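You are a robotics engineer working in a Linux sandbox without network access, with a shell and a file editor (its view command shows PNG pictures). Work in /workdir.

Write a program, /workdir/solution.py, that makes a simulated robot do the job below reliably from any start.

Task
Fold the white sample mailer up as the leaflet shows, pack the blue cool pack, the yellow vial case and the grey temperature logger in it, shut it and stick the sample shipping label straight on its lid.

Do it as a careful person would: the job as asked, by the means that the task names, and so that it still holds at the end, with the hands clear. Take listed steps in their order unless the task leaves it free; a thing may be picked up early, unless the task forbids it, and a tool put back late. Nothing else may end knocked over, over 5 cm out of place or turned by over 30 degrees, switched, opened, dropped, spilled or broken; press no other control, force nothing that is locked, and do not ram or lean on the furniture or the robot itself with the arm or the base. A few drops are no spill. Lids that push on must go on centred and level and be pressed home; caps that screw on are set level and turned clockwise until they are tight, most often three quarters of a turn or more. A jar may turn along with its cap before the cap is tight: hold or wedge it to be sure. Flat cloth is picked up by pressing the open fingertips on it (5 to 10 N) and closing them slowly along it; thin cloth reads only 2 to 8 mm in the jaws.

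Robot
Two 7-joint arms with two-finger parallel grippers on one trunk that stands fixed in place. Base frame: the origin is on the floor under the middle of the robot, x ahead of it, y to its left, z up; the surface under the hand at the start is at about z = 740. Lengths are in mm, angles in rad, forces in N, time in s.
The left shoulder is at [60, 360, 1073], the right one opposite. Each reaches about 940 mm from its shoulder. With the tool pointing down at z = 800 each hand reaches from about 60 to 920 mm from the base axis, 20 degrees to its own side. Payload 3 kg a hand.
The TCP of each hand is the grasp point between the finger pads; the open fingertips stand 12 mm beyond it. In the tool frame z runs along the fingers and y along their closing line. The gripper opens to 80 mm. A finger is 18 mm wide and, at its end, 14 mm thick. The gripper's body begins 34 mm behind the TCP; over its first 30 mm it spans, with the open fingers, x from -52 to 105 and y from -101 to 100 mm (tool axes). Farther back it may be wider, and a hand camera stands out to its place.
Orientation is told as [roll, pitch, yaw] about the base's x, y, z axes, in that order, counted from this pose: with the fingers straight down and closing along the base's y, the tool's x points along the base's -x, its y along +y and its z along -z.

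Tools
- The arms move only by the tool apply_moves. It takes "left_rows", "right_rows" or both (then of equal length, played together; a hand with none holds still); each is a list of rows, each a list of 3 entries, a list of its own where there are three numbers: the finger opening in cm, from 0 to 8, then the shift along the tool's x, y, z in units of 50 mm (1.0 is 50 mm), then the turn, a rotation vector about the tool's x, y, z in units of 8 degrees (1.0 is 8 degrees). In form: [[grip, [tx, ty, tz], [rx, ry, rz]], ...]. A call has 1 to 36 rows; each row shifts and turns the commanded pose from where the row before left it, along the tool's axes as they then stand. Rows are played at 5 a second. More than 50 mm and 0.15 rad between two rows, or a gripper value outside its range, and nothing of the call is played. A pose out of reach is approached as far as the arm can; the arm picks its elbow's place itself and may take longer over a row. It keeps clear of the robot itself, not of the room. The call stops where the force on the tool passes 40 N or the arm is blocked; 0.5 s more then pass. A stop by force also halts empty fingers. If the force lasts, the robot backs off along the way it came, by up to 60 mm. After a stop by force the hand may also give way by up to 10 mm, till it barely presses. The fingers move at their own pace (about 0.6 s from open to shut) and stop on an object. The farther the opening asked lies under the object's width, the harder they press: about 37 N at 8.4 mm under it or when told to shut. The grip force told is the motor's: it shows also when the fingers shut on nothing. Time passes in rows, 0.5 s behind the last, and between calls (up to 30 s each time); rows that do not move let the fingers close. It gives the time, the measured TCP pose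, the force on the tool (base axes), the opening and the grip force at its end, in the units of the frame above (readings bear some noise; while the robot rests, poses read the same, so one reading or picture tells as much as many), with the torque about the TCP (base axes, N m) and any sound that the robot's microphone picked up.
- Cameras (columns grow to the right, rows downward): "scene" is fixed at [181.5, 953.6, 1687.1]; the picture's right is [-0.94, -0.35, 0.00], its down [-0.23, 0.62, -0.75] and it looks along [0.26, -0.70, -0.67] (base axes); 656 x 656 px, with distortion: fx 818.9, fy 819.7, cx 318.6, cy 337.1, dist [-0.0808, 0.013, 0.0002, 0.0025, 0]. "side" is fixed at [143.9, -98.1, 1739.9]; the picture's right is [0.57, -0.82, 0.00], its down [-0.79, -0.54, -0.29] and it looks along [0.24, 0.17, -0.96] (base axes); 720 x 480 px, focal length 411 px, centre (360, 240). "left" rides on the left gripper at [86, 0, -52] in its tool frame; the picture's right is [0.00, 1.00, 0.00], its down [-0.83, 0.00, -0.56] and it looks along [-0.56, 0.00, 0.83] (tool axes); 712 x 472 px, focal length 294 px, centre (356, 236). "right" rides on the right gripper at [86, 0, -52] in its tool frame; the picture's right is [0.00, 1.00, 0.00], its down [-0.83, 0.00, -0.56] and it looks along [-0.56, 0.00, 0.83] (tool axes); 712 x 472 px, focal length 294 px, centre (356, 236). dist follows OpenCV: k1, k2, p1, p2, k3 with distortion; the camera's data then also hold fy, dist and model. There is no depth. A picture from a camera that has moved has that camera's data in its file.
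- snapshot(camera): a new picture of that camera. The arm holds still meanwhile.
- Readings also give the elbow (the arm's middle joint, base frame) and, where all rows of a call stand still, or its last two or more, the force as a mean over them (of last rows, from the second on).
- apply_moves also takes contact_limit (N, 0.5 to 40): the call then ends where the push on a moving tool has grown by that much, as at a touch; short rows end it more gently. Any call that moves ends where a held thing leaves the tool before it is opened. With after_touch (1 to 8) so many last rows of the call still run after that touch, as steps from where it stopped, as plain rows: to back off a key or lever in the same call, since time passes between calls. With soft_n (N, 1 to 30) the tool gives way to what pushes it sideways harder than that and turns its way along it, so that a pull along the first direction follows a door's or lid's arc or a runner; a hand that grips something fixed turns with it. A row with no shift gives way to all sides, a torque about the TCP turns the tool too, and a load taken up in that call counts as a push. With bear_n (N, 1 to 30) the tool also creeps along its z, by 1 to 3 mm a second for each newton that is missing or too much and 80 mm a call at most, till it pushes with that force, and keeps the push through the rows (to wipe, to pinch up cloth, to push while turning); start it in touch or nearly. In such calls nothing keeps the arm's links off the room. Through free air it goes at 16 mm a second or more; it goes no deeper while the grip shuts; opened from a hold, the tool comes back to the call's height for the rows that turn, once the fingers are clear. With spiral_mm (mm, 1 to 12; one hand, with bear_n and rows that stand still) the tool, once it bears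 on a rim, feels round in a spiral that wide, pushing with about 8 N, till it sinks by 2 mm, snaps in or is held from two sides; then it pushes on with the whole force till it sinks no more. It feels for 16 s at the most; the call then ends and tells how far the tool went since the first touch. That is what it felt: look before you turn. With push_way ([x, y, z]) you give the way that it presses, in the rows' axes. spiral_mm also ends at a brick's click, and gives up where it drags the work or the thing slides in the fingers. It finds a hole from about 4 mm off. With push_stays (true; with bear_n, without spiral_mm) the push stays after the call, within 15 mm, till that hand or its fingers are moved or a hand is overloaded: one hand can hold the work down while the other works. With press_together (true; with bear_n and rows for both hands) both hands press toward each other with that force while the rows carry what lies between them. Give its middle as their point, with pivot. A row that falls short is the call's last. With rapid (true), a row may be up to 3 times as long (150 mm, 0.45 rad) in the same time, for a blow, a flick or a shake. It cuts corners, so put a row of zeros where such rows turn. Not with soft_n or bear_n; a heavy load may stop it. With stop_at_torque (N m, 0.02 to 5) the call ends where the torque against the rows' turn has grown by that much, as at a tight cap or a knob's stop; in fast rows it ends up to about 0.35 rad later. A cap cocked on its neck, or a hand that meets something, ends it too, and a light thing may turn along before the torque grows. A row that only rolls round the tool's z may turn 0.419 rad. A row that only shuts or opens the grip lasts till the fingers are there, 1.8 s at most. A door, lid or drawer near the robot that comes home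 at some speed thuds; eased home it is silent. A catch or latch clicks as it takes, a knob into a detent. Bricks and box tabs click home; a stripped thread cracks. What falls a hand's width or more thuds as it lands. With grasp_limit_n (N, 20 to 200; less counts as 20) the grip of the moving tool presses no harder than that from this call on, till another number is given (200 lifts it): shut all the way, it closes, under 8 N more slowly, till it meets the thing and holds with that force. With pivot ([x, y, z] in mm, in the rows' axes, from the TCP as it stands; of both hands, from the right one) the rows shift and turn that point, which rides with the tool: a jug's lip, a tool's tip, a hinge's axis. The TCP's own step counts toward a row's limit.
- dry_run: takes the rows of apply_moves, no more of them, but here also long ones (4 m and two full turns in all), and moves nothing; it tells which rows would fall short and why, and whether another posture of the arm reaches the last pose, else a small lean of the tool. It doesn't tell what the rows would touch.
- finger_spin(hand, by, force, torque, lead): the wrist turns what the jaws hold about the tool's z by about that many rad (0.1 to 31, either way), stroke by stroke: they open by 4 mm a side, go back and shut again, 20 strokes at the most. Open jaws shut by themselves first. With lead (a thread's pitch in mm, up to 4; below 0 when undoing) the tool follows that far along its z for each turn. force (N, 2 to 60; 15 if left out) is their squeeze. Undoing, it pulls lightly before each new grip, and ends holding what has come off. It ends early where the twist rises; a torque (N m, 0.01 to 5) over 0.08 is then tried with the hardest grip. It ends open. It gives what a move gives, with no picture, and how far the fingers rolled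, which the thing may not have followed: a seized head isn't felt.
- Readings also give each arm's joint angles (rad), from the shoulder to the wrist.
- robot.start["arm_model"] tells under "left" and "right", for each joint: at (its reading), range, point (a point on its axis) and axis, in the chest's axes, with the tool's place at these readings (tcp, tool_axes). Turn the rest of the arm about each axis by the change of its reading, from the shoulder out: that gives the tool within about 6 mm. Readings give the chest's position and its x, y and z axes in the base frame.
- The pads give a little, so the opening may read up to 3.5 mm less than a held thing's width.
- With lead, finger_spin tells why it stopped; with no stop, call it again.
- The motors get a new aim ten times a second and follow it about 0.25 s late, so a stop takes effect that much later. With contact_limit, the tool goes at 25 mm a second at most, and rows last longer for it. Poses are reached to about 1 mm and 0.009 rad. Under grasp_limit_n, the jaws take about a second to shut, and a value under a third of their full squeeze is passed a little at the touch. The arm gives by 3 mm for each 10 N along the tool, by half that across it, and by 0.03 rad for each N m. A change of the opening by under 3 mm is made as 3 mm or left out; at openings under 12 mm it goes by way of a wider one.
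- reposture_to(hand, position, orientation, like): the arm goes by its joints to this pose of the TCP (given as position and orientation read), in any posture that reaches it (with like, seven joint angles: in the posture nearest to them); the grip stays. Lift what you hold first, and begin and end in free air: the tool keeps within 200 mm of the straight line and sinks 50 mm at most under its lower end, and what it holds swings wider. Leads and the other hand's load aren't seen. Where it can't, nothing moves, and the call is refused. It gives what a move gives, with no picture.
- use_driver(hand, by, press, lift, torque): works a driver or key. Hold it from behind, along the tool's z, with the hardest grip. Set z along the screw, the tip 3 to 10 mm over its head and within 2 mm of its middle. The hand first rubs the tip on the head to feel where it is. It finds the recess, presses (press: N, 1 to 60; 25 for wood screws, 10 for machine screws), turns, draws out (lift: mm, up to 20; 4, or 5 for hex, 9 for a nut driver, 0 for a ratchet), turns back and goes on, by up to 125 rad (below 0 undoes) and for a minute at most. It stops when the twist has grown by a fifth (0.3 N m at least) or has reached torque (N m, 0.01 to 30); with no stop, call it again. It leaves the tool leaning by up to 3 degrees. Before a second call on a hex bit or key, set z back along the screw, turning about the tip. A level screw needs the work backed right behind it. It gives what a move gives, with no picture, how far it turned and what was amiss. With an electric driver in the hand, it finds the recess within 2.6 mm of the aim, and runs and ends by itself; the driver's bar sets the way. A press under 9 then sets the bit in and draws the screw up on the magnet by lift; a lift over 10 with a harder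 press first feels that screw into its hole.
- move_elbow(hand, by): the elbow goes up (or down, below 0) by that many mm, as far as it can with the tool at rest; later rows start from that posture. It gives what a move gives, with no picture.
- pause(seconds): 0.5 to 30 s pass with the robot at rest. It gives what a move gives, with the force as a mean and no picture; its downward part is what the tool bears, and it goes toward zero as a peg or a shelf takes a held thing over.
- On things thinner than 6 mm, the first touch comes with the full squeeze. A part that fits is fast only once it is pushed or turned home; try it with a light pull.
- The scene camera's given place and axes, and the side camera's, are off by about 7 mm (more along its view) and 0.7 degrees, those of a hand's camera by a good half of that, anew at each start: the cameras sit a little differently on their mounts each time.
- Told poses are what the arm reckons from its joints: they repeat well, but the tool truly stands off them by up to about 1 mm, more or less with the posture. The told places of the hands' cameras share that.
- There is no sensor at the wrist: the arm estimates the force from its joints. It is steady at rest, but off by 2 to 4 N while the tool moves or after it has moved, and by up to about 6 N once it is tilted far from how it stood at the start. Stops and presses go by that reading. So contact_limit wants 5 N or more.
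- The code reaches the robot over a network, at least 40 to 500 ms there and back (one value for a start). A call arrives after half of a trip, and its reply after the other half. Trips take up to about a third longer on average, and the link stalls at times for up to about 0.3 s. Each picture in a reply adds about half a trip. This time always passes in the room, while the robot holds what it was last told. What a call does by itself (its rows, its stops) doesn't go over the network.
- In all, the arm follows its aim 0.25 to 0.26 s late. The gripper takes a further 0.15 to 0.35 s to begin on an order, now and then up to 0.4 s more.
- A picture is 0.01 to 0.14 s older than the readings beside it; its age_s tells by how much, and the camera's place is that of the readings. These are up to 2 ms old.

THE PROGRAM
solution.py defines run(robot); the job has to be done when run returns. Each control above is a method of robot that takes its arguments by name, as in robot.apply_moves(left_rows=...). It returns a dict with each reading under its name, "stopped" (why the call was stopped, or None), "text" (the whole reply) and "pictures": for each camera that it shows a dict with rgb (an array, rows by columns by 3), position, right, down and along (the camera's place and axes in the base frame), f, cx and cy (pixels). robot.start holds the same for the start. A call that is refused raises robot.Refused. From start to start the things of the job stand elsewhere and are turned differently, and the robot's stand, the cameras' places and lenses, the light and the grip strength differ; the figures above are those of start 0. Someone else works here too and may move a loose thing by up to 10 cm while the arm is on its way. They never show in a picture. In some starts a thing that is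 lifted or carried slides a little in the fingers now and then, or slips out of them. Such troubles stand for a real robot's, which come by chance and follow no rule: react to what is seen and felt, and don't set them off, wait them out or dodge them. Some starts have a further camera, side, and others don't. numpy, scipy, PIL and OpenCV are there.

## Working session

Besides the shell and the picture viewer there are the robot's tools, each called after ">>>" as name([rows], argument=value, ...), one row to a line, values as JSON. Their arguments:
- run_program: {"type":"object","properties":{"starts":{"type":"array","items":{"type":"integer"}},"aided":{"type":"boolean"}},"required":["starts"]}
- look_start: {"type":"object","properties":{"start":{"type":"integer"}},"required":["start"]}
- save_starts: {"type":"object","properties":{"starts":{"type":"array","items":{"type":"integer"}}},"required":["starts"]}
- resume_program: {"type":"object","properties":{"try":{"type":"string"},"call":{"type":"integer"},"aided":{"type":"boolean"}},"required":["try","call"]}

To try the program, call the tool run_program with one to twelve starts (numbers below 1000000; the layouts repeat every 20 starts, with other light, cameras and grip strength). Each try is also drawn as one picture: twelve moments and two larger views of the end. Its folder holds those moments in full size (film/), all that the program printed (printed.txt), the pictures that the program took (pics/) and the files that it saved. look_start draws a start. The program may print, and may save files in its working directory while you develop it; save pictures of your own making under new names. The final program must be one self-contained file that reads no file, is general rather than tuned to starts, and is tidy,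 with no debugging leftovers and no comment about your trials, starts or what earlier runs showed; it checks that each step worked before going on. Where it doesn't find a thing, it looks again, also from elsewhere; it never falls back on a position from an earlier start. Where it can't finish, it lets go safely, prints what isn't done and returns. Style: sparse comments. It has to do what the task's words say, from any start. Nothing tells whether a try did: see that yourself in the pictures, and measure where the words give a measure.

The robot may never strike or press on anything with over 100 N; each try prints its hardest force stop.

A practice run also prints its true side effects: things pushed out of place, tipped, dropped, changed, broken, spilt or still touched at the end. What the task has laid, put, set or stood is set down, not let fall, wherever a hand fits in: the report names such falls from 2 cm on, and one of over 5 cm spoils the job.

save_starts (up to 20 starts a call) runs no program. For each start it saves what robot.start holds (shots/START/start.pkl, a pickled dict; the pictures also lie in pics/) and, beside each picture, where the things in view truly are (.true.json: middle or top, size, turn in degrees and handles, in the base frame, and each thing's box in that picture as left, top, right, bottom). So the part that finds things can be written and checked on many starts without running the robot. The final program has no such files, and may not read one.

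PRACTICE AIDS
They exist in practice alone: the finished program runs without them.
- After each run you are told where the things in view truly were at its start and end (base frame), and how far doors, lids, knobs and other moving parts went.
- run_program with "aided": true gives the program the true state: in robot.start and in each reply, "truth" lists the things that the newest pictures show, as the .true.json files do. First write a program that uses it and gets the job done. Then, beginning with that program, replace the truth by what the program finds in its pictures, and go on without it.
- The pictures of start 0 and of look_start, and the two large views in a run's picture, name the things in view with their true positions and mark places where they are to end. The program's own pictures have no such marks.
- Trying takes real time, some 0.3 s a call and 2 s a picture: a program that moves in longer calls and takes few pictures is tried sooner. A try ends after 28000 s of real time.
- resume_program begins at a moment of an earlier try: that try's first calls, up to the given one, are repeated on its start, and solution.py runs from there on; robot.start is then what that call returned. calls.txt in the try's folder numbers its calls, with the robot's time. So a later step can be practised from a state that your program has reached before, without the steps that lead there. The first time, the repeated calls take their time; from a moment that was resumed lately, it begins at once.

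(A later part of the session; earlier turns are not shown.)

```bash
cd /workdir; cat src/fold.py
```

```text
SIDE = {'right': 1, 'left': -1}
OTHER = {'right': 'left', 'left': 'right'}
HINGE_V, HINGE_U, EAR_U, CARD = 56.5, 93.3, 90.5, 1.5


def sided(hand, heading, lean=0, toward=0):
    """A tool orientation told for the right hand, mirrored for the left."""
    return tool(heading, lean, toward) if hand == 'right' else tool(180 - heading, lean, 180 - toward)


def against(point, normal, R, grip=0, finger=None, overlap=0):
    """The pose in which the fingertips, or the one farthest along `finger`, touch a panel's face at `point`."""
    n = R.T @ normal
    half, y = (grip / 2 + 14, 0) if finger is None else (7, np.sign(R[:, 1] @ finger) * (grip / 2 + 7))
    return at(point + normal * (CARD + 9 * abs(n[0]) + half * abs(n[1]) + overlap * max(0, n[2])), R, grip, y=y)


def turned(pose, pivot, axis, deg, shift=(0, 0, 0)):
    Q = rot(axis, deg)
    return pivot + Q @ (pose[0] - pivot) + shift, Q @ pose[1], pose[2]


def raised(pose, by, grip=None):
    return pose[0] + by * Z, pose[1], pose[2] if grip is None else grip


def moved(pose, *by):
    return pose[0] + by, pose[1], pose[2]


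def span(a, b, step):
    return np.linspace(a, b, int(np.ceil(abs(b - a) / step)) + 1)


def hold(b, h, q, R, g, n=22):
    b.go({h: foot((*q, 8), R, g)})
    b.go({h: foot((*q, 2), R, g)}, 6)
    b.go({h: foot((*q, 3 - n / 2.3), R, g)}, 10); show(b, 'hold')


def unhold(b, h, rise=100):
    b.go({h: b.pose(h, (0, 0, 14))}, 20)
    b.go({h: b.pose(h, (0, 0, rise - 14))})


def park(b, h, R=None):
    return at((SIDE[h] * 270, 10, 230), sided(h, -90) if R is None else R, b.grip[h])


def slide(b, x, y, yaw):
    R = {'right': tool(-90, 12, 135), 'left': tool(-90, 12, -45)}
    tips = lambda out, z: {h: at((s * (143 + out), -s * (58.5 + out), z), R[h], 0, -s * 9, s * 14) for h, s in SIDE.items()}
    b.go(tips(6, 130)); true_frame(b, 'left')
    b.go(tips(6, 6)); b.go(tips(6, -2.5), 6); show(b)
    b.go(tips(0, -1.5), 10); show(b)
    shift = b.local((x, y, TABLE)); turn = wrap(yaw - b.yaw)
    b.go({h: [turned(p, 0 * Z, Z, turn * t, shift * t) for t in span(0, 1, 0.2)[1:]] for h, p in tips(0, -1.5).items()}, 40, 12); show(b)
    b.frame(x, y, yaw)
    b.go(tips(5, 0), 20); b.go(tips(5, 150)); true_frame(b, 'left'); print(b.origin, b.yaw)


def fold_front(b):
    H, R = tool(90, 22, 90), tool(90, 42, -90)
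    P = lambda a: against(vec(-44, -HINGE_V - 36 * cos(a), CARD + 36 * sin(a)), vec(0, -sin(a), -cos(a)), R, overlap=22)
    low = lambda v, z: at((-44, v, z), R, 0, x=9)
    b.go({'left': at((-200, 0, 170), tool(90), 0), 'right': at((170, 30, 170), tool(90), 80)}); true_frame(b, 'left')
    b.go({'left': [low(-115, 100), low(-120, 10), low(-112, -28), low(-95, -28)]}, 120); show(b)
    b.go({'right': at((60, 30, 70), H, 80)})
    hold(b, 'right', (25, 15), H, 80)
    for A in ((0, 10, 20), (30, 45, 60), (75, 90, 105), (120, 128), (139,)):
        b.go({'left': [P(a) for a in A]}, 30); show(b, A[-1])
    b.robot.pause(seconds=9); show(b)
    b.go({'left': [P(a) for a in (115, 95, 70)] + [at((-120, -100, 110), R, 0)]}, 60); show(b, 'rest')
    unhold(b, 'right', 30)


PINCH = [58, 27]
def pinch_pose(h, wall, grip):
    pose = vec(SIDE[h] * PINCH[0], -HINGE_V, 48), sided(h, 0, PINCH[1], 0), grip
    return turned(pose, vec(0, -HINGE_V, CARD), X, 90 - wall)


def pinch(b, h, wall=80):
    b.go({h: moved(pinch_pose(h, wall, 40), 0, -35, 90)}); true_frame(b, h)
    wall = ang(b, 'front wall')
    b.go({h: [raised(pinch_pose(h, wall, 40), 35), pinch_pose(h, wall, 40)]}, 100)
    b.go({h: pinch_pose(h, wall, 0)}, wait=3, grasp_limit_n=25); show(b, 'pinch')
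    return wall


def let_go(b, h, wall=80):
    b.go({h: pinch_pose(h, wall, 0)}, 20, 15)
    b.go({h: pinch_pose(h, wall, 30)}, wait=3)
    b.go({h: [raised(pinch_pose(h, wall, 30), 32), moved(pinch_pose(h, wall, 30), 0, -35, 100)]}); show(b, 'free')


def lift_back(b):
    H = tool(90, 22, 90)
    b.go({'right': foot((70, 98, 40), H, 0), 'left': at((-190, -40, 170), tool(180), 40)})
    wall = pinch(b, 'left')
    hold(b, 'right', (70, 98), H, 0, 16)
    P = lambda t: turned(pinch_pose('left', wall + 0.7 * t, 0), 0 * Z, X, 0, 113 * vec(0, 1 - cos(t), sin(t)))
    for A in ((10, 20, 30, 40), (50, 60, 70), (78,), (86,)):
        b.go({'left': [P(t) for t in A]}, 50); show(b, A[-1])
    b.robot.pause(seconds=9)
    b.go({'left': [P(t) for t in (72, 60, 46)]}, 50); show(b)
    b.go({'right': [b.pose('right', (0, 0, 20)), b.pose('right', (60, 10, 80)), b.pose('right', (190, -20, 150))]}, 100); show(b)
    b.go({'left': [P(t) for t in (34, 22, 10, 0)]}, 50); show(b)
    let_go(b, 'left', wall)


def fold_back(b):
    H = tool(0, 24, 0)
    def P(a, out=0):
        lean, u = 72, 101
        r = np.interp(a, (35, 90), (132, 118))
        return against(vec(-u - out, HINGE_V + r * cos(a), CARD + r * sin(a)), vec(0, sin(a), -cos(a)), tool(0, lean, 180), overlap=(131 - u) / sin(lean))
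    b.go({'right': foot((168, 0, 110), H, 76), 'left': at((-260, 60, 220), tool(-90), 0)}); true_frame(b, 'right')
    hold(b, 'right', (168, 0), H, 76, 17)
    a0 = ang(b, 'back wall') - 5
    b.go({'left': [raised(P(a0, 50), 110), P(a0, 35), P(a0)]}, 150, 60); show(b)
    for A in ((a0 + 10, 55, 65, 80, 95, 110, 120, 135), (142,)):
        b.go({'left': [P(a) for a in A]}, 50); show(b, A[-1])
    b.robot.pause(seconds=9); show(b)
    b.go({'left': [P(a) for a in (140, 120, 100, 80)] + [P(80, 50)]}, 80); show(b, 'rest')
    b.go({'left': at((-250, 20, 200), tool(-90), 40)})
    unhold(b, 'right', 140)


def upright(b, h, wall):
    b.go({h: [pinch_pose(h, 90, 0), raised(pinch_pose(h, 90, 0), -4)]}, 10, 15); show(b, 'upright')


def carry(b, h, wall, x, y, yaw):
    b.go({h: raised(pinch_pose(h, wall, 0), 2)}, 10)
    b.frame(x, y, yaw)
    b.go({h: raised(pinch_pose(h, wall, 0), 2)}, 60, 15); show(b, 'carried')


def fold_ears(b, h, to=None):
    s, g = SIDE[h], OTHER[h]
    b.go({h: at((s * 260, 20, 190), sided(h, 0), 80)})
    wall = pinch(b, g)
    if to is not None: carry(b, g, wall, *to)
    upright(b, g, wall)
    def B(a, out=0):
        turn = np.clip(a, 0, 90)
        R = sided(h, -turn, np.interp(a, (35, 90), (25, 10)), -turn)
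        d, n = vec(s * cos(a), -sin(a), 0), vec(s * sin(a), cos(a), 0)
        r = np.interp(a, (40, 90), (44, 38))
        return against(vec(s * EAR_U, HINGE_V + 4, np.interp(a, (40, 90), (16, 28))) + (r + out) * d, n, R, 80, finger=-(vec(s * sin(turn), cos(turn), 0)))
    b.go({h: [raised(B(-15, 70), 110), B(-15, 35), B(-15)]}, 120, 60); show(b)
    for A in ((0, 15, 30), (45, 60), (75, 90), (105, 120), (135, 150)):
        b.go({h: [B(a) for a in A]}, 40); show(b, A[-1])
    b.robot.pause(seconds=9); show(b)
    b.go({h: [B(a) for a in (130, 110, 90)] + [raised(B(80), 10), raised(B(80, 30), 60)]}, 60); show(b, 'rest')
    R = sided(h, 0, 15, 0)
    def F(a):
        d, n = vec(s * cos(a), sin(a), 0), vec(s * sin(a), -cos(a), 0)
        return against(vec(s * EAR_U, -HINGE_V, 28) + 37 * d, n, R, 80, finger=Y)
    b.go({h: [raised(F(-15), 70), F(-15)]}, 120, 60); show(b)
    for A in ((0, 15, 30), (45, 60, 75, 90), (105, 120, 135, 145)):
        b.go({h: [F(a) for a in A]}, 40); show(b, A[-1])
    b.robot.pause(seconds=9); show(b)
    b.go({h: [F(a) for a in (125, 105, 85, 65)] + [raised(F(65), 110)]}, 80); show(b, 'rest')
    return wall


def crease_side(b, h):
    s, g = SIDE[h], OTHER[h]
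    grasp = pinch_pose(g, 90, 0)
    b.go({h: at((s * 380, -20, 260), tool(-90), 80)})
    T = lambda a: turned(grasp, vec(s * HINGE_U, 0, CARD), s * Y, a, (-s * 0.8 * a, 0, min(a, 2)))
    for A in ((0, 10, 20), (30, 40), (50, 60)):
        b.go({g: [T(a) for a in A]}, 60, 25); show(b, A[-1])
    b.robot.pause(seconds=4)
    b.go({g: [T(a) for a in (45, 30, 15, 0)]}, 60, 25); show(b)
    b.go({g: raised(grasp, -4)}, 10); show(b)


def roll_side(b, h, a0=21):
    s, g = SIDE[h], OTHER[h]
    R = tool(-90)
    def U(a, out=0):
        return at((s * (HINGE_U + 121 * cos(a) + 8.5 + out), -8, 121 * sin(a) - 12), R, 80, y=-47 * np.sign(R[0, 1]) * s)
    def V(a):
        root = vec(s * (HINGE_U - 6.9 * sin(a / 2)), -8, 59.5 + 6.9 * cos(a / 2))
        return against(root + 40 * vec(-s * sin(a), 0, cos(a)), vec(s * cos(a), 0, sin(a)), R, 80, finger=-s * X)
    b.go({h: [raised(U(a0, 8), 90), U(a0, 8)]}); show(b)
    for A in ((a0, 45, 60), (75, 90)):
        b.go({h: [U(a) for a in A]}, 50); show(b, A[-1])
    for A in ((0, 15, 30), (45, 60, 75, 90), (105, 120), (135, 145)):
        b.go({h: [V(a) for a in A]}, 40); show(b, A[-1])
    z = b.pose(h)[0][2]
    S = lambda gap, z, grip=None: (vec(s * (96.5 - gap / 2), -8, z), R, gap if grip is None else grip)
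    inner = s * b.pose(h)[0][0] - 40
    b.go({h: [(vec(s * (inner + k / 2), -8, z), R, k) for k in span(80, 96.5 - inner, 5)]}, 12); show(b, 'straddle')
    before = b.clicks
    for k in range(3):
        for a in ((36, 30), (24, 32), (10, 34, 0), (10, 27, 0), (10, 21, 0), (10, 21, 18), (10, 16, 18))[2 * (k > 0):]:
            b.attempt({h: S(*a)}, 8, wait=4, grasp_limit_n=200); show(b, a)
        if b.clicks > before: break
        b.attempt({g: raised(pinch_pose(g, 90, 0), -4)}, 10)
    b.go({h: S(10, 34, 30)}, 15, wait=3); show(b, 'open')
    if b.clicks == before: raise Trouble('no click')
    b.go({h: [b.pose(h, (0, 0, 65)), b.pose(h, (s * 140, 0, 130))]}); true_frame(b, h); show(b, b.clicks - before)
```

```bash
cd /workdir; cat src/pack.py src/lid.py src/label.py; cat src/dev.py
```

```text
ITEMS = {'blue cool pack': (89, 50, 17), 'yellow vial case': (72, 46, 18), 'grey temperature logger': (66, 36, 16)}
AHEAD = 14


def pick(b, h, name, x, y, heading):
    """Takes an item across its width, a little toward the end that `heading` points to."""
    width = ITEMS[name][1]
    b.frame(x, y, heading + 90)
    P = lambda z, grip: at((0, -AHEAD, z), tool(-90), grip)
    b.go({h: [raised(b.pose(h), max(0, 250 - b.pose(h)[0][2])), P(240, 80), P(40, 80)]}); show(b)
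    b.go({h: P(7, 80)}, 60)
    b.go({h: P(7, 0)}, wait=4, grasp_limit_n=25); show(b, 'grasp'); print(b.read[h + '_gripper_force'])
    b.go({h: [P(30, 0), P(240, 0)]}, 120); show(b, 'lifted')


def lay(b, h, name, side):
    width = ITEMS[name][1]
    if side:
        inner = vec(side * (71 - width), 0, 4.5)
        pose = turned(at(inner + (side * width / 2, -AHEAD, 7), tool(-90), 0), inner, -side * Y, 19)
    else:
        pose = at((2, -AHEAD, 22.5), tool(-90), 0)
    over = (pose[0] + (-side * 10, -10, 75), pose[1], 0)
    b.go({h: [(over[0] + (0, -70, 150), tool(-90), 0), (over[0] + (0, -30, 20), over[1], 0), over]}); show(b)
    b.go({h: [(pose[0] + (-side * 6, 0, 15), pose[1], 0)]}, 60)
    b.go({h: pose}, 20); show(b, 'down')
    b.go({h: (*pose[:2], width + 7)}, wait=3); show(b, 'open')
    b.go({h: [(over[0], over[1], width + 7)]}, 60)
    b.go({h: [(over[0] + (0, -70, 150), tool(-90), 80)]}); show(b)


LID_HINGE = vec(0, HINGE_V, 59.5)


def wing_pose(h, gap, grip=None):
    """Fingers from the side, the rear one flat behind the upright lid."""
    return at((SIDE[h] * 56, HINGE_V + 2.5 - gap / 2, 104), sided(h, 180, 78, 0), gap if grip is None else grip)


def fold_wing(b, h):
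    s, R = SIDE[h], wing_pose(h, 80)[1]
    def W(a):
        d, n = vec(s * cos(a), -sin(a), 0), vec(s * sin(a), cos(a), 0)
        return against(vec(s * 82, HINGE_V, 104) + np.interp(a, (45, 110), (36, 32)) * d, n, R, 80, finger=-Y)
    b.go({h: [moved(W(-25), s * 90, -60, 110), moved(W(-25), s * 70, 0, 0), W(-25)]}, 150, 60); show(b)
    for A in ((-10, 0, 15, 30, 45, 60, 75, 90), (105, 120, 135, 145)):
        b.go({h: [W(a) for a in A]}, 40); show(b, A[-1])
    gap = HINGE_V + 2.5 - (b.pose(h)[0][1] - 40)
    b.go({h: [moved(wing_pose(h, k), 0, k - gap, 0) for k in span(80, gap, 8)]}, 25); show(b, 'straddle')


def leave_wing(b, h):
    pose = moved(wing_pose(h, 70), 0, 4, 0)
    b.go({h: pose}, 35)
    b.go({h: [moved(pose, SIDE[h] * 50, 0, 0), moved(pose, SIDE[h] * 120, 0, 30)]}, 60); show(b, 'rest')


def fold_tuck(b):
    R, top = tool(0), vec(30, HINGE_V, 169.5)
    def T(a):
        return against(top + 35 * vec(0, -sin(a), cos(a)), vec(0, cos(a), sin(a)), R, 80, finger=-Y)
    b.go({'right': [moved(T(-20), 60, -120, 60), raised(T(-20), 50), T(-20), T(-5)]}); show(b)
    b.attempt({'left': wing_pose('left', 7, 0)}, 15, wait=1, grasp_limit_n=25); show(b, 'flat')
    b.go({'right': [T(a) for a in (15, 30, 45, 60, 75, 90, 105, 115)]}, 50); show(b, 'tuck')
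    b.go({'left': wing_pose('left', 20), 'right': [raised(T(115), 25), raised(T(115), 90)]}, 80); show(b, 'rest')


def shut(b, h='right'):
    s = SIDE[h]
    def frame(l):
        return vec(0, -sin(l), cos(l)), vec(0, cos(l), sin(l))
    def P(l, gap, r, lean=0):
        along, out = frame(l)
        R = sided(h, 0, lean, -90)
        return at(LID_HINGE + r * along + CARD * out, R, gap, y=np.sign(R[1, 1]) * gap / 2)
    def G(l, tuck, reach, lean=25):
        along, out = frame(l)
        front = LID_HINGE + 110 * along + reach * frame(l + tuck)[0] + CARD * frame(l + tuck)[1]
        gap = (CARD - (front - LID_HINGE) @ out) / (vec(0, cos(lean), sin(lean)) @ out)
        R = sided(h, 0, lean, -90)
        return at(front, R, gap, y=-np.sign(R[1, 1]) * gap / 2)
    l = ang(b, 'lid') + ang(b, 'back wall') - 90
    g = OTHER[h]
    H = lambda out, z: at((-s * (90.5 + out), 0, z), sided(g, 180, 80, 0), 60, x=-9)
    b.go({g: [H(90, 130), H(0, 72)]}); b.go({g: H(0, 60)}, 12); show(b); b.bear(g, -Z, 16, wait=8, push_stays=True); show(b, 'held')
    b.go({h: [raised(P(l - 6, 80, 97), 80), P(l - 6, 80, 97)]}); show(b)
    for A in ((l, 15, 30), (40,), (48, 56)):
        b.go({h: [P(a, 80, 97) for a in A]}, 40); show(b, A[-1])
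    b.go({h: [P(56, k, 97) for k in (70, 60, 50, 44)]}, 25); show(b, 'over')
    for a in ((56, 65, 34, 0), (56, 80, 34, 8), (56, 95, 34, 16), (57, 112, 34, 25), (62, 113, 33, 25), (67, 110, 31, 25), (72, 105, 27, 25)):
        b.attempt({h: G(*a)}, 20); show(b, a)
    b.attempt({h: P(73, 70, 85, 25)}, 30); show(b)
    for a in ((78, 70, 88, 16), (84, 70, 90, 10), (90, 70, 92, 10), (92, 70, 94, 10)):
        b.attempt({h: P(*a)}, 15); show(b, a)
    b.attempt({h: raised(P(90, 70, 96, 10), -7)}, 10); show(b, 'home'); b.robot.pause(seconds=9)
    b.go({h: raised(b.pose(h), 30)}, 20); show(b, 'up')
    b.go({h: raised(b.pose(h), 100), g: [H(0, 72), H(90, 130)]}, 100); b.robot.pause(seconds=20); true_frame(b, h); show(b, 'shut')


def stick(b):
    T = b.robot.T; box = (*b.origin[:2], b.yaw)
    lab = lambda tag: (show(b, tag, 'l'), print('    label', b.local(T['sample shipping label']['centre']), T['sample shipping label']['yaw'] - b.yaw, T['sample shipping label']['tilt'], T['sample shipping label']['foot_top_z'], 'sample shipping label' in b.robot.fresh))
    L = T['sample shipping label']; b.frame(*L['centre'][:2], L['yaw'])
    R = tool(0, 58, -90)
    P = lambda v, z, g: at((0, v, z), R, g)
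    b.go({'right': [at((0, -90, 240), tool(0), 30), P(-90, 140, 30), P(-55, 95, 30)]}); b.robot.snapshot(camera='right')
    b.go({'right': P(-27, 79, 30)}, 40)
    b.go({'right': P(-27, 83, 0)}, wait=4, grasp_limit_n=25); lab('pinch')
    b.go({'right': [P(-40, 90, 0), P(-86, 125, 0), P(-100, 150, 0)]}, 40, loaded=True); lab('off'); b.robot.snapshot(camera='right')
    b.frame(*box)
    Q = lambda v, z, g: at((20, v, 61 + z), R, g)
    W = tool(-30, 55, 150)
    b.go({'right': Q(-22, 80, 0), 'left': foot((-150, 28, 150), W, 0)}, 100, loaded=True); lab('over'); b.robot.snapshot(camera='right')
    for v, z in ((-19, 45), (-20, 38), (-23, 28), (-25, 20), (-26, 15)):
        b.go({'right': Q(v, z, 0)}, 30, loaded=True); lab(z)
    b.robot.snapshot(camera='right')
    b.go({'left': foot((20, 26, 75), W, 0)}, 100); b.go({'left': foot((20, 26, 58), W, 0)}, 12); lab('pressed')
    b.go({'right': Q(-26, 18, 12)}, wait=3); lab('open'); b.robot.snapshot(camera='right')
    for v, z in ((-32, 19), (-42, 19), (-60, 22), (-90, 60)):
        b.attempt({'right': Q(v, z, 12)}, 20); lab(v); b.robot.snapshot(camera='right')
    b.go({'right': at((250, -60, 240), tool(0), 12), 'left': foot((20, 26, 100), W, 0)}, 100); lab('free'); b.robot.snapshot(camera='left')


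# ---- development only ----
import time as _time, pickle as _pickle
np.set_printoptions(precision=1, suppress=True, linewidth=200)
_log = open('log.txt', 'w')
_print = print
_states = {}; _sf = open('states.pkl', 'wb'); RESUME = None
def print(*a):
    _log.write(' '.join(str(x) for x in a) + '\n'); _log.flush()
class Spy:
    def __init__(s, robot):
        s.r = robot; s.start = robot.start; s.Refused = robot.Refused; s.T = {}; s.n = 0; s.upd(s.start); s.last = s.start; s.hands = HANDS
    def upd(s, st):
        s.fresh = set()
        for t in st.get('truth', []):
            n = t['name'].replace('white sample mailer ', ''); s.T[n] = t; s.fresh.add(n)
    def __getattr__(s, name):
        def call(**kw):
            b = s.b
            _states[s.n + 1] = dict(n=s.n + 1, aim={h: (b.aim[h][0].tolist(), b.aim[h][1].tolist()) for h in HANDS}, grip={h: float(g) for h, g in b.grip.items()}, frame=[float(v) for v in (*b.origin[:2], b.yaw)], T=s.T, extra=getattr(b, 'extra', lambda: None)())
            _pickle.dump(_states[s.n + 1], _sf); _sf.flush()
            st = getattr(s.r, name)(**kw); s.n += 1; s.upd(st)
            if 'clock' in st: s.last = st
            if name == 'snapshot':
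                import sys as _s
                f = _s._getframe(); st_ = []
                while f: st_.append(f.f_code.co_name); f = f.f_back
                _pickle.dump(dict(pic={k: {**v, 'rgb': cv2.imencode('.png', v['rgb'])[1]} for k, v in st['pictures'].items()}, truth=s.T, fresh=s.fresh, stack=st_, read={k: v for k, v in s.last.items() if k.startswith(HANDS)}), open(f'shot{s.n:04d}.pkl', 'wb'))
            if name == 'apply_moves': s.hands = [h for h in HANDS if h + '_rows' in kw]
            if name != 'snapshot':
                txt = [l for l in st['text'].split('\n') if l and not l.startswith(('clock', 'left_', 'right_', 'chest', 'left joints allow', 'right joints allow', 'stops so far'))]
                if txt: print('  !', s.n, ' / '.join(t.replace('(the readings are from after the stop); the commanded pose is now the measured one', '').replace('out of reach, approached as far as the arm can', 'OOR')[:230] for t in txt))
            return st
        return call
def show(b, tag='', only=None):
    s = b.robot
    o = f"[{s.n} t={s.last['clock']:.0f} {tag}]"
    for h in HANDS:
        if h in s.hands or np.linalg.norm(b.force(h)) > 6:
            o += f" {h[0]}{b.place(h)} e{b.place(h) - b.pose(h)[0]} F{b.force(h).round().astype(int)} g{b.read[h + '_opening']:.0f}"
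    m = s.T.get('white sample mailer')
    if m: o += f" | box {b.local(m['centre'])} y{wrap(m['yaw'] - np.degrees(np.arctan2(b.axes[1, 0], b.axes[0, 0]))):.1f} t{m['tilt']} "
    ab = lambda n: ''.join(w[0] for w in n.split())
    o += ' '.join(f"{ab(n)}={t['now']:.0f}" for n, t in sorted(s.T.items()) if 'now' in t and n in s.fresh and abs(t['now']) > 0.9 and (not only or ab(n) in only.split()))
    print(o)
def true_frame(b, cam=None):
    if cam: b.robot.snapshot(camera=cam); b.sync(cam)
    m = b.robot.T['white sample mailer']; b.frame(*m['centre'][:2], m['yaw'])
def ang(b, n): return b.robot.T[n]['now']
def run(robot):
    b=Arms(Spy(robot)); b.robot.b=b
    if RESUME:
        b.robot.n=RESUME['n']; b.robot.T={**RESUME['T'],**b.robot.T}; b.frame(*RESUME['frame']); b.grip=RESUME['grip']
        if not robot.start.get('stopped'): b.aim={h:(np.array(p),np.array(R)) for h,(p,R) in RESUME['aim'].items()}
    else: true_frame(b)
    try: main(b)
    except Trouble as e: show(b,'TROUBLE '+str(e)[:40])
    pass
    show(b,'end'); print(np.round(b.read['left_joint angles'],2),np.round(b.read['right_joint angles'],2))
```

```bash
cd /workdir; cat src/sight.py
```

```text
SIDE = {'right': 1, 'left': -1}
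OTHER = {'right': 'left', 'left': 'right'}
HINGE_V, HINGE_U, EAR_U, CARD = 56.5, 93.3, 90.5, 1.5
BRIGHT, WARM, BLUE, YELLOW = vec(1, 1, 1) / 3, vec(1, -0.7, -0.3), vec(-1, 0, 1), vec(0.5, 0.5, -1)


def placed(points, pose):
    return np.asarray(points) @ rot(Z, pose[2]).T + vec(pose[0], pose[1], TABLE)


def corners(half_u, half_v, z=0, v=0):
    return vec((-half_u, v - half_v, z), (half_u, v - half_v, z), (half_u, v + half_v, z), (-half_u, v + half_v, z))


def along(line, step):
    """Evenly spread spots on a polyline, each with the line's direction there."""
    spots, ways = [], []
    for a, b in zip(line, line[1:]):
        n = max(1, int(np.linalg.norm(b - a) / step))
        spots += [a + (b - a) * (k + 0.5) / n for k in range(n)]
        ways += [unit(b - a)] * n
    return vec(*spots), vec(*ways)


class View:
    """A hand camera's picture, as the logarithm of its colours, with the fingers masked."""

    def __init__(self, picture, hand, opening, mount):
        self.hand, self.picture, self.mount = hand, picture, mount
        self.log = np.log(cv2.GaussianBlur(picture['rgb'].astype('f4'), (0, 0), 0.8) + 6)
        self.f, self.middle = picture['f'], vec(picture['cx'], picture['cy']) - 0.5
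        self.clear = np.zeros(self.log.shape[:2], 'u1')
        self.clear[3:-3, 3:-3] = 1
        to_camera = vec((0, 1, 0), (-0.83, 0, -0.56), (-0.56, 0, 0.83))
        for s in (-1, 1):
            finger = vec(*[(x, s * (opening / 2 + y), z) for x in (-16, 16) for y, z in ((-7, 19), (20, 19), (-7, -45), (38, -45), (34, -20))])
            p = (finger - vec(86, 0, -52)) @ to_camera.T
            cv2.fillConvexPoly(self.clear, cv2.convexHull((self.middle + self.f * p[:, :2] / p[:, 2:]).astype('i4')), 0)

    def camera(self):
        axes, mount = vec(*[self.picture[k] for k in ('right', 'down', 'along')]), self.mount[self.hand]
        return self.picture['position'] + mount[:3] @ axes, Rotation.from_rotvec(np.radians(mount[3:])).as_matrix() @ axes

    def project(self, points):
        eye, axes = self.camera()
        p = (points - eye) @ axes.T
        return self.middle + self.f * p[..., :2] / np.maximum(p[..., 2:], 1)

    def trace(self, points, ways):
        """Where edge spots fall in the picture, and the unit normals there that point off their face."""
        p = self.project(points)
        t = self.project(points + ways) - p
        return p, t[..., ::-1] * (-1, 1) / (np.linalg.norm(t, axis=-1, keepdims=True) + 1e-9)

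    def sample(self, image, p):
        flat = np.clip(p, -9, 9999).astype('f4').reshape(-1, p.shape[-2], 2)
        return cv2.remap(image, flat, None, cv2.INTER_LINEAR).reshape(p.shape[:-1] + image.shape[2:])

    def step(self, p, normal, reach):
        """The colour inside less the colour outside, or zero where the picture doesn't show both."""
        inside, outside = p - reach * normal, p + reach * normal
        seen = self.sample(self.clear, inside) * self.sample(self.clear, outside)
        return (self.sample(self.log, inside) - self.sample(self.log, outside)) * seen[..., None], seen


class Edges(NamedTuple):
    """Spots on edges that run anticlockwise round their face, as the camera sees it."""
    part: np.ndarray
    spots: np.ndarray
    ways: np.ndarray
    signed: np.ndarray
    unsigned: np.ndarray

    def only(self, keep):
        return Edges(*(field[keep] for field in self))

    def response(self, step):
        return (step * self.signed).sum(-1) + self.unsigned * np.abs(step @ BRIGHT)


class Plate:
    """A rigid thing, seen as outlines that each differ from their surroundings in one way."""

    def __init__(self, *outlines):
        fields = []
        for line, colour in outlines:
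            spots, ways = along(vec(*line), max(np.ptp(line, axis=0)) / 14)
            fields.append((np.zeros(len(spots), int), spots, ways, np.tile(colour, (len(spots), 1)), np.zeros(len(spots))))
        self.all = Edges(*map(np.concatenate, zip(*fields)))

    def edges(self, state, view):
        return self.all

    def world(self, state, edges):
        pose = state['x'], state['y'], state['yaw']
        return placed(edges.spots, pose), edges.ways @ rot(Z, pose[2]).T


def loop(points):
    return np.vstack([points, points[:1]])


def mailer_panels():
    """Each panel's parent, the two ends of its crease and its cut edges, on the flat blank."""
    panels = {'base': (None, None, []),
              'front': ('base', [(EAR_U, -HINGE_V), (-EAR_U, -HINGE_V)], [[(s * 11, -113.5), (s * EAR_U, -113.5)] for s in (-1, 1)]),
              'back': ('base', [(-EAR_U, HINGE_V), (EAR_U, HINGE_V)], []),
              'lid': ('back', [(-82, 114.4), (82, 114.4)], []),
              'tuck': ('lid', [(-77, 224.1), (77, 224.1)], [[(s * u, v) for u, v in TUCK] for s in (-1, 1)])}
    for h, s in SIDE.items():
        def panel(parent, u, v0, v1, *cuts):
            return parent, [(s * u, v) for v in sorted((v0, v1))[::-s]], [[(s * a, b) for a, b in cut] for cut in cuts]
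        for wall, t in (('front', -1), ('back', 1)):
            panels[f'{h} {wall} ear'] = panel(wall, EAR_U, t * 59.5, t * 112, [(u, t * v) for u, v in EAR])
        panels[h + ' wall'] = panel('base', HINGE_U, -HINGE_V, HINGE_V, *[[(HINGE_U, t * 57.5), (151.3, t * 57.5)] for t in (-1, 1)])
        panels[h + ' top'] = panel(h + ' wall', 151.3, -54, 54)
        panels[h + ' inner'] = panel(h + ' top', 158.2, -53.5, 53.5, [(158.2, -53.5), (213.3, -50.5), (213.3, 50.5), (158.2, 53.5)])
        panels[h + ' wing'] = panel('lid', 82, 116, 217, WING)
    return panels


EAR = [(EAR_U, 59.5), (142, 59.5), (142, 96), (117, 112), (EAR_U, 112)]
WING = [(82, 116), (100, 124), (115, 140), (131, 165), (131, 200), (82, 217)]
TUCK = [(77, 224.1), (77, 255), (71, 269.5), (57, 275.5), (0, 275.5)]


class Mailer:
    """The mailer as panels on creases; a state gives its place and each crease's angle."""

    def __init__(self):
        self.panels = mailer_panels()
        self.names = list(self.panels)
        lift = lambda line: np.column_stack([line, np.full(len(line), CARD)])
        self.crease = {n: lift(crease) for n, (parent, crease, _) in self.panels.items() if parent}
        self.hull, rows = {}, []
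        for k, (name, (parent, _, cuts)) in enumerate(self.panels.items()):
            lines = [(lift(cut), -1) for cut in cuts]
            lines += [(line, self.names.index(n)) for n, line in self.crease.items() if name in (n, self.panels[n][0])]
            outline = np.vstack([line for line, _ in lines])
            self.hull[name] = lift(cv2.convexHull(outline[:, :2].astype('f4'))[:, 0])
            for line, joint in lines:
                spots, ways = along(line, 7)
                ways *= np.sign(np.cross(spots - outline.mean(0), ways)[:, 2:])
                rows.append((np.full(len(spots), k), np.full(len(spots), joint), spots, ways))
        self.part, self.joint, self.spots, self.ways = map(np.concatenate, zip(*rows))

    def frames(self, state):
        turn, shift = [rot(Z, state['yaw'])], [vec(state['x'], state['y'], TABLE)]
        for name, (a, b) in self.crease.items():
            parent, fold = self.names.index(self.panels[name][0]), rot(b - a, state[name])
            shift.append(shift[parent] + turn[parent] @ (a - fold @ a))
            turn.append(turn[parent] @ fold)
        return vec(*turn), vec(*shift)

    def world(self, state, edges):
        turn, shift = self.frames(state)
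        return np.einsum('nij,nj->ni', turn[edges.part], edges.spots) + shift[edges.part], np.einsum('nij,nj->ni', turn[edges.part], edges.ways)

    def depth(self, state, eye, points):
        """For each point and panel, how far behind the point the sight line meets the panel."""
        behind = []
        for hull, turn, shift in zip(self.hull.values(), *self.frames(state)):
            start, ray = (eye - shift) @ turn, (points - eye) @ turn
            t = (CARD - start[2]) / (ray[:, 2] + 1e-9)
            hit = (start + t[:, None] * ray)[:, None] - hull
            inside = (np.cross(np.roll(hull, -1, 0) - hull, hit)[..., 2] > 0).all(1) & (t > 0)
            behind.append(np.where(inside, (t - 1) * np.linalg.norm(ray, axis=1), np.inf))
        return vec(*behind).T

    def edges(self, state, view):
        eye = view.camera()[0]
        turn, shift = self.frames(state)
        ray = np.einsum('kj,kji->ki', eye - shift, turn)[self.part] - self.spots
        ray /= np.linalg.norm(ray, axis=1, keepdims=True)
        face, out, cut = np.sign(ray[:, 2:]), np.cross(self.ways, Z), self.joint < 0
        fold = np.where(cut, 0, vec(0, *[state[n] for n in self.crease])[self.joint])
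        mitre = CARD * np.tan(np.radians(np.clip(fold, -90, 90) / 2))[:, None] * out
        core = cut & ((ray * out).sum(1) > 0.35)
        near = Edges(self.part, self.spots + face * (CARD * Z - mitre), face * self.ways, core[:, None] * BRIGHT * 3, ~core * 4.0)
        far = Edges(self.part, self.spots - face * CARD * Z, -face * self.ways, core[:, None] * BRIGHT * 3, 0.0 * core)
        edges = Edges(*map(np.concatenate, zip(near.only(cut | (np.abs(fold) > 25)), far.only(core))))
        points, ways = self.world(state, edges)
        side = np.cross(ways, eye - points)
        side /= np.linalg.norm(side, axis=1, keepdims=True)
        own = np.arange(len(self.names)) == edges.part[:, None]
        inner, outer = self.depth(state, eye, points - 2 * side), self.depth(state, eye, points + 4 * side)
        hidden = ((np.minimum(inner, outer) < -4) & ~own).any(1)
        rim = np.isinf(outer).all(1) & np.isfinite(inner).any(1)
        return edges._replace(signed=edges.signed + rim[:, None] * WARM * 9).only(~hidden)


def agreement(shape, state, view, edges):
    """How well each edge spot is borne out by the picture, from 0 to 1, and whether it is in sight."""
    p, normal = view.trace(*shape.world(state, edges))
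    step, seen = view.step(p + vec(-1, 0, 1)[:, None, None] * normal, normal, 1.5)
    return np.tanh(np.clip(edges.response(step).max(0) * 1.6, 0, None)), seen.min(0) > 0


def merit(shape, state, views):
    """The share of the edges that the pictures bear out; those out of sight count for little."""
    good, seen = map(np.concatenate, zip(*(agreement(shape, state, v, shape.edges(state, v)) for v in views)))
    return (good * seen).sum() / (seen.sum() + 0.25 * (~seen).sum() + 1e-9)


def search(shape, state, views, reach, yaws, pitch=7, best=6):
    """The likeliest places of a shape within `reach` of the state's, for some changes of its turn."""
    xs, ys = (np.arange(-(r // pitch), r // pitch + 1) * pitch for r in reach)
    shifts = np.stack(np.meshgrid(xs, ys, [0], indexing='ij'), -1).reshape(-1, 1, 3)
    score, centre = np.zeros((len(yaws), len(shifts))), vec(state['x'], state['y'], 0)
    for view in views:
        edges = shape.edges(state, view)
        edges = edges.only(slice(None, None, len(edges.part) // 130 + 1))
        points, ways = shape.world(state, edges)
        wide = np.clip(0.8 * pitch * view.f / np.linalg.norm(points.mean(0) - view.camera()[0]), 2.5, 9)
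        for k, yaw in enumerate(yaws):
            R = rot(Z, yaw)
            step, seen = view.step(*view.trace((points - centre) @ R.T + centre + shifts, ways @ R.T), wide)
            score[k] += (np.tanh(edges.response(step)) - 0.25 * seen).mean(1)
    score = score.reshape(len(yaws), len(xs), len(ys))
    peaks = np.argwhere(score == maximum_filter(score, 5))
    peaks = peaks[np.argsort(-score[tuple(peaks.T)])[:best]]
    return [{**state, 'x': state['x'] + xs[i], 'y': state['y'] + ys[j], 'yaw': state['yaw'] + yaws[k]} for k, i, j in peaks]


def refine(shape, state, views, free, reaches=(9, 5, 3, 2), mount=None):
    """Pulls the shape's edges onto the pictures'. `free` gives the leeway of what may change; a mount is fitted too."""
    hands = HANDS if mount else ()
    leeway = vec(*free.values(), *[3, 3, 3, 0.4, 0.4, 0.4] * len(hands))
    x = vec(*[state[k] for k in free], *[m for h in hands for m in mount[h]])
    prior = np.where(np.arange(len(x)) < len(free), x, 0)

    def take(x):
        for k, h in enumerate(hands):
            mount[h] = x[len(free):].reshape(-1, 6)[k]
        return {**state, **dict(zip(free, x))}

    for reach in reaches:
        now, matches = take(x), []
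        for view in views:
            edges = shape.edges(now, view)
            p, normal = view.trace(*shape.world(now, edges))
            offsets = np.arange(-reach - 0.5, reach + 1, 0.5)
            step, seen = view.step(p + offsets[:, None, None] * normal, normal, 1.2)
            response = edges.response(step)
            peak = np.pad((response[1:-1] >= response[2:]) & (response[1:-1] > response[:-2]), ((1, 1), (0, 0)))
            worth = peak * np.tanh(2 * response) * np.exp(-0.7 * (offsets[:, None] / reach) ** 2)
            weight = worth.max(0) * seen.min(0)
            matches.append((view, edges, p + offsets[worth.argmax(0), None] * normal, normal, weight * (weight > 0.15)))

        def misses(x):
            now = take(x)
            return np.concatenate([((v.project(shape.world(now, e)[0]) - goal) * n).sum(1) for v, e, goal, n, _ in matches])

        base, miss = np.concatenate([m[-1] for m in matches]), misses(x)
        J = vec(*[(misses(x + 0.05 * e) - miss) / 0.05 for e in np.eye(len(x))]).T
        change = 0 * x
        for scale in reach * vec(1, 0.6, 0.4, 0.3, 0.3):
            w = 0.1 * base / (1 + ((miss + J @ change) / scale) ** 2) ** 2
            change = np.linalg.solve(J.T @ (w[:, None] * J) + np.diag(leeway ** -2), (prior - x) / leeway ** 2 - J.T @ (w * miss))
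        x = x + change
    return take(x)


PLACE = {'x': 100, 'y': 100, 'yaw': 50}


def locate(shape, state, views, reach, yaws, pitch=7):
    found = [refine(shape, s, views, PLACE) for s in search(shape, state, views, reach, yaws, pitch)]
    return max(((merit(shape, s, views), s) for s in found), key=lambda pair: pair[0])
```

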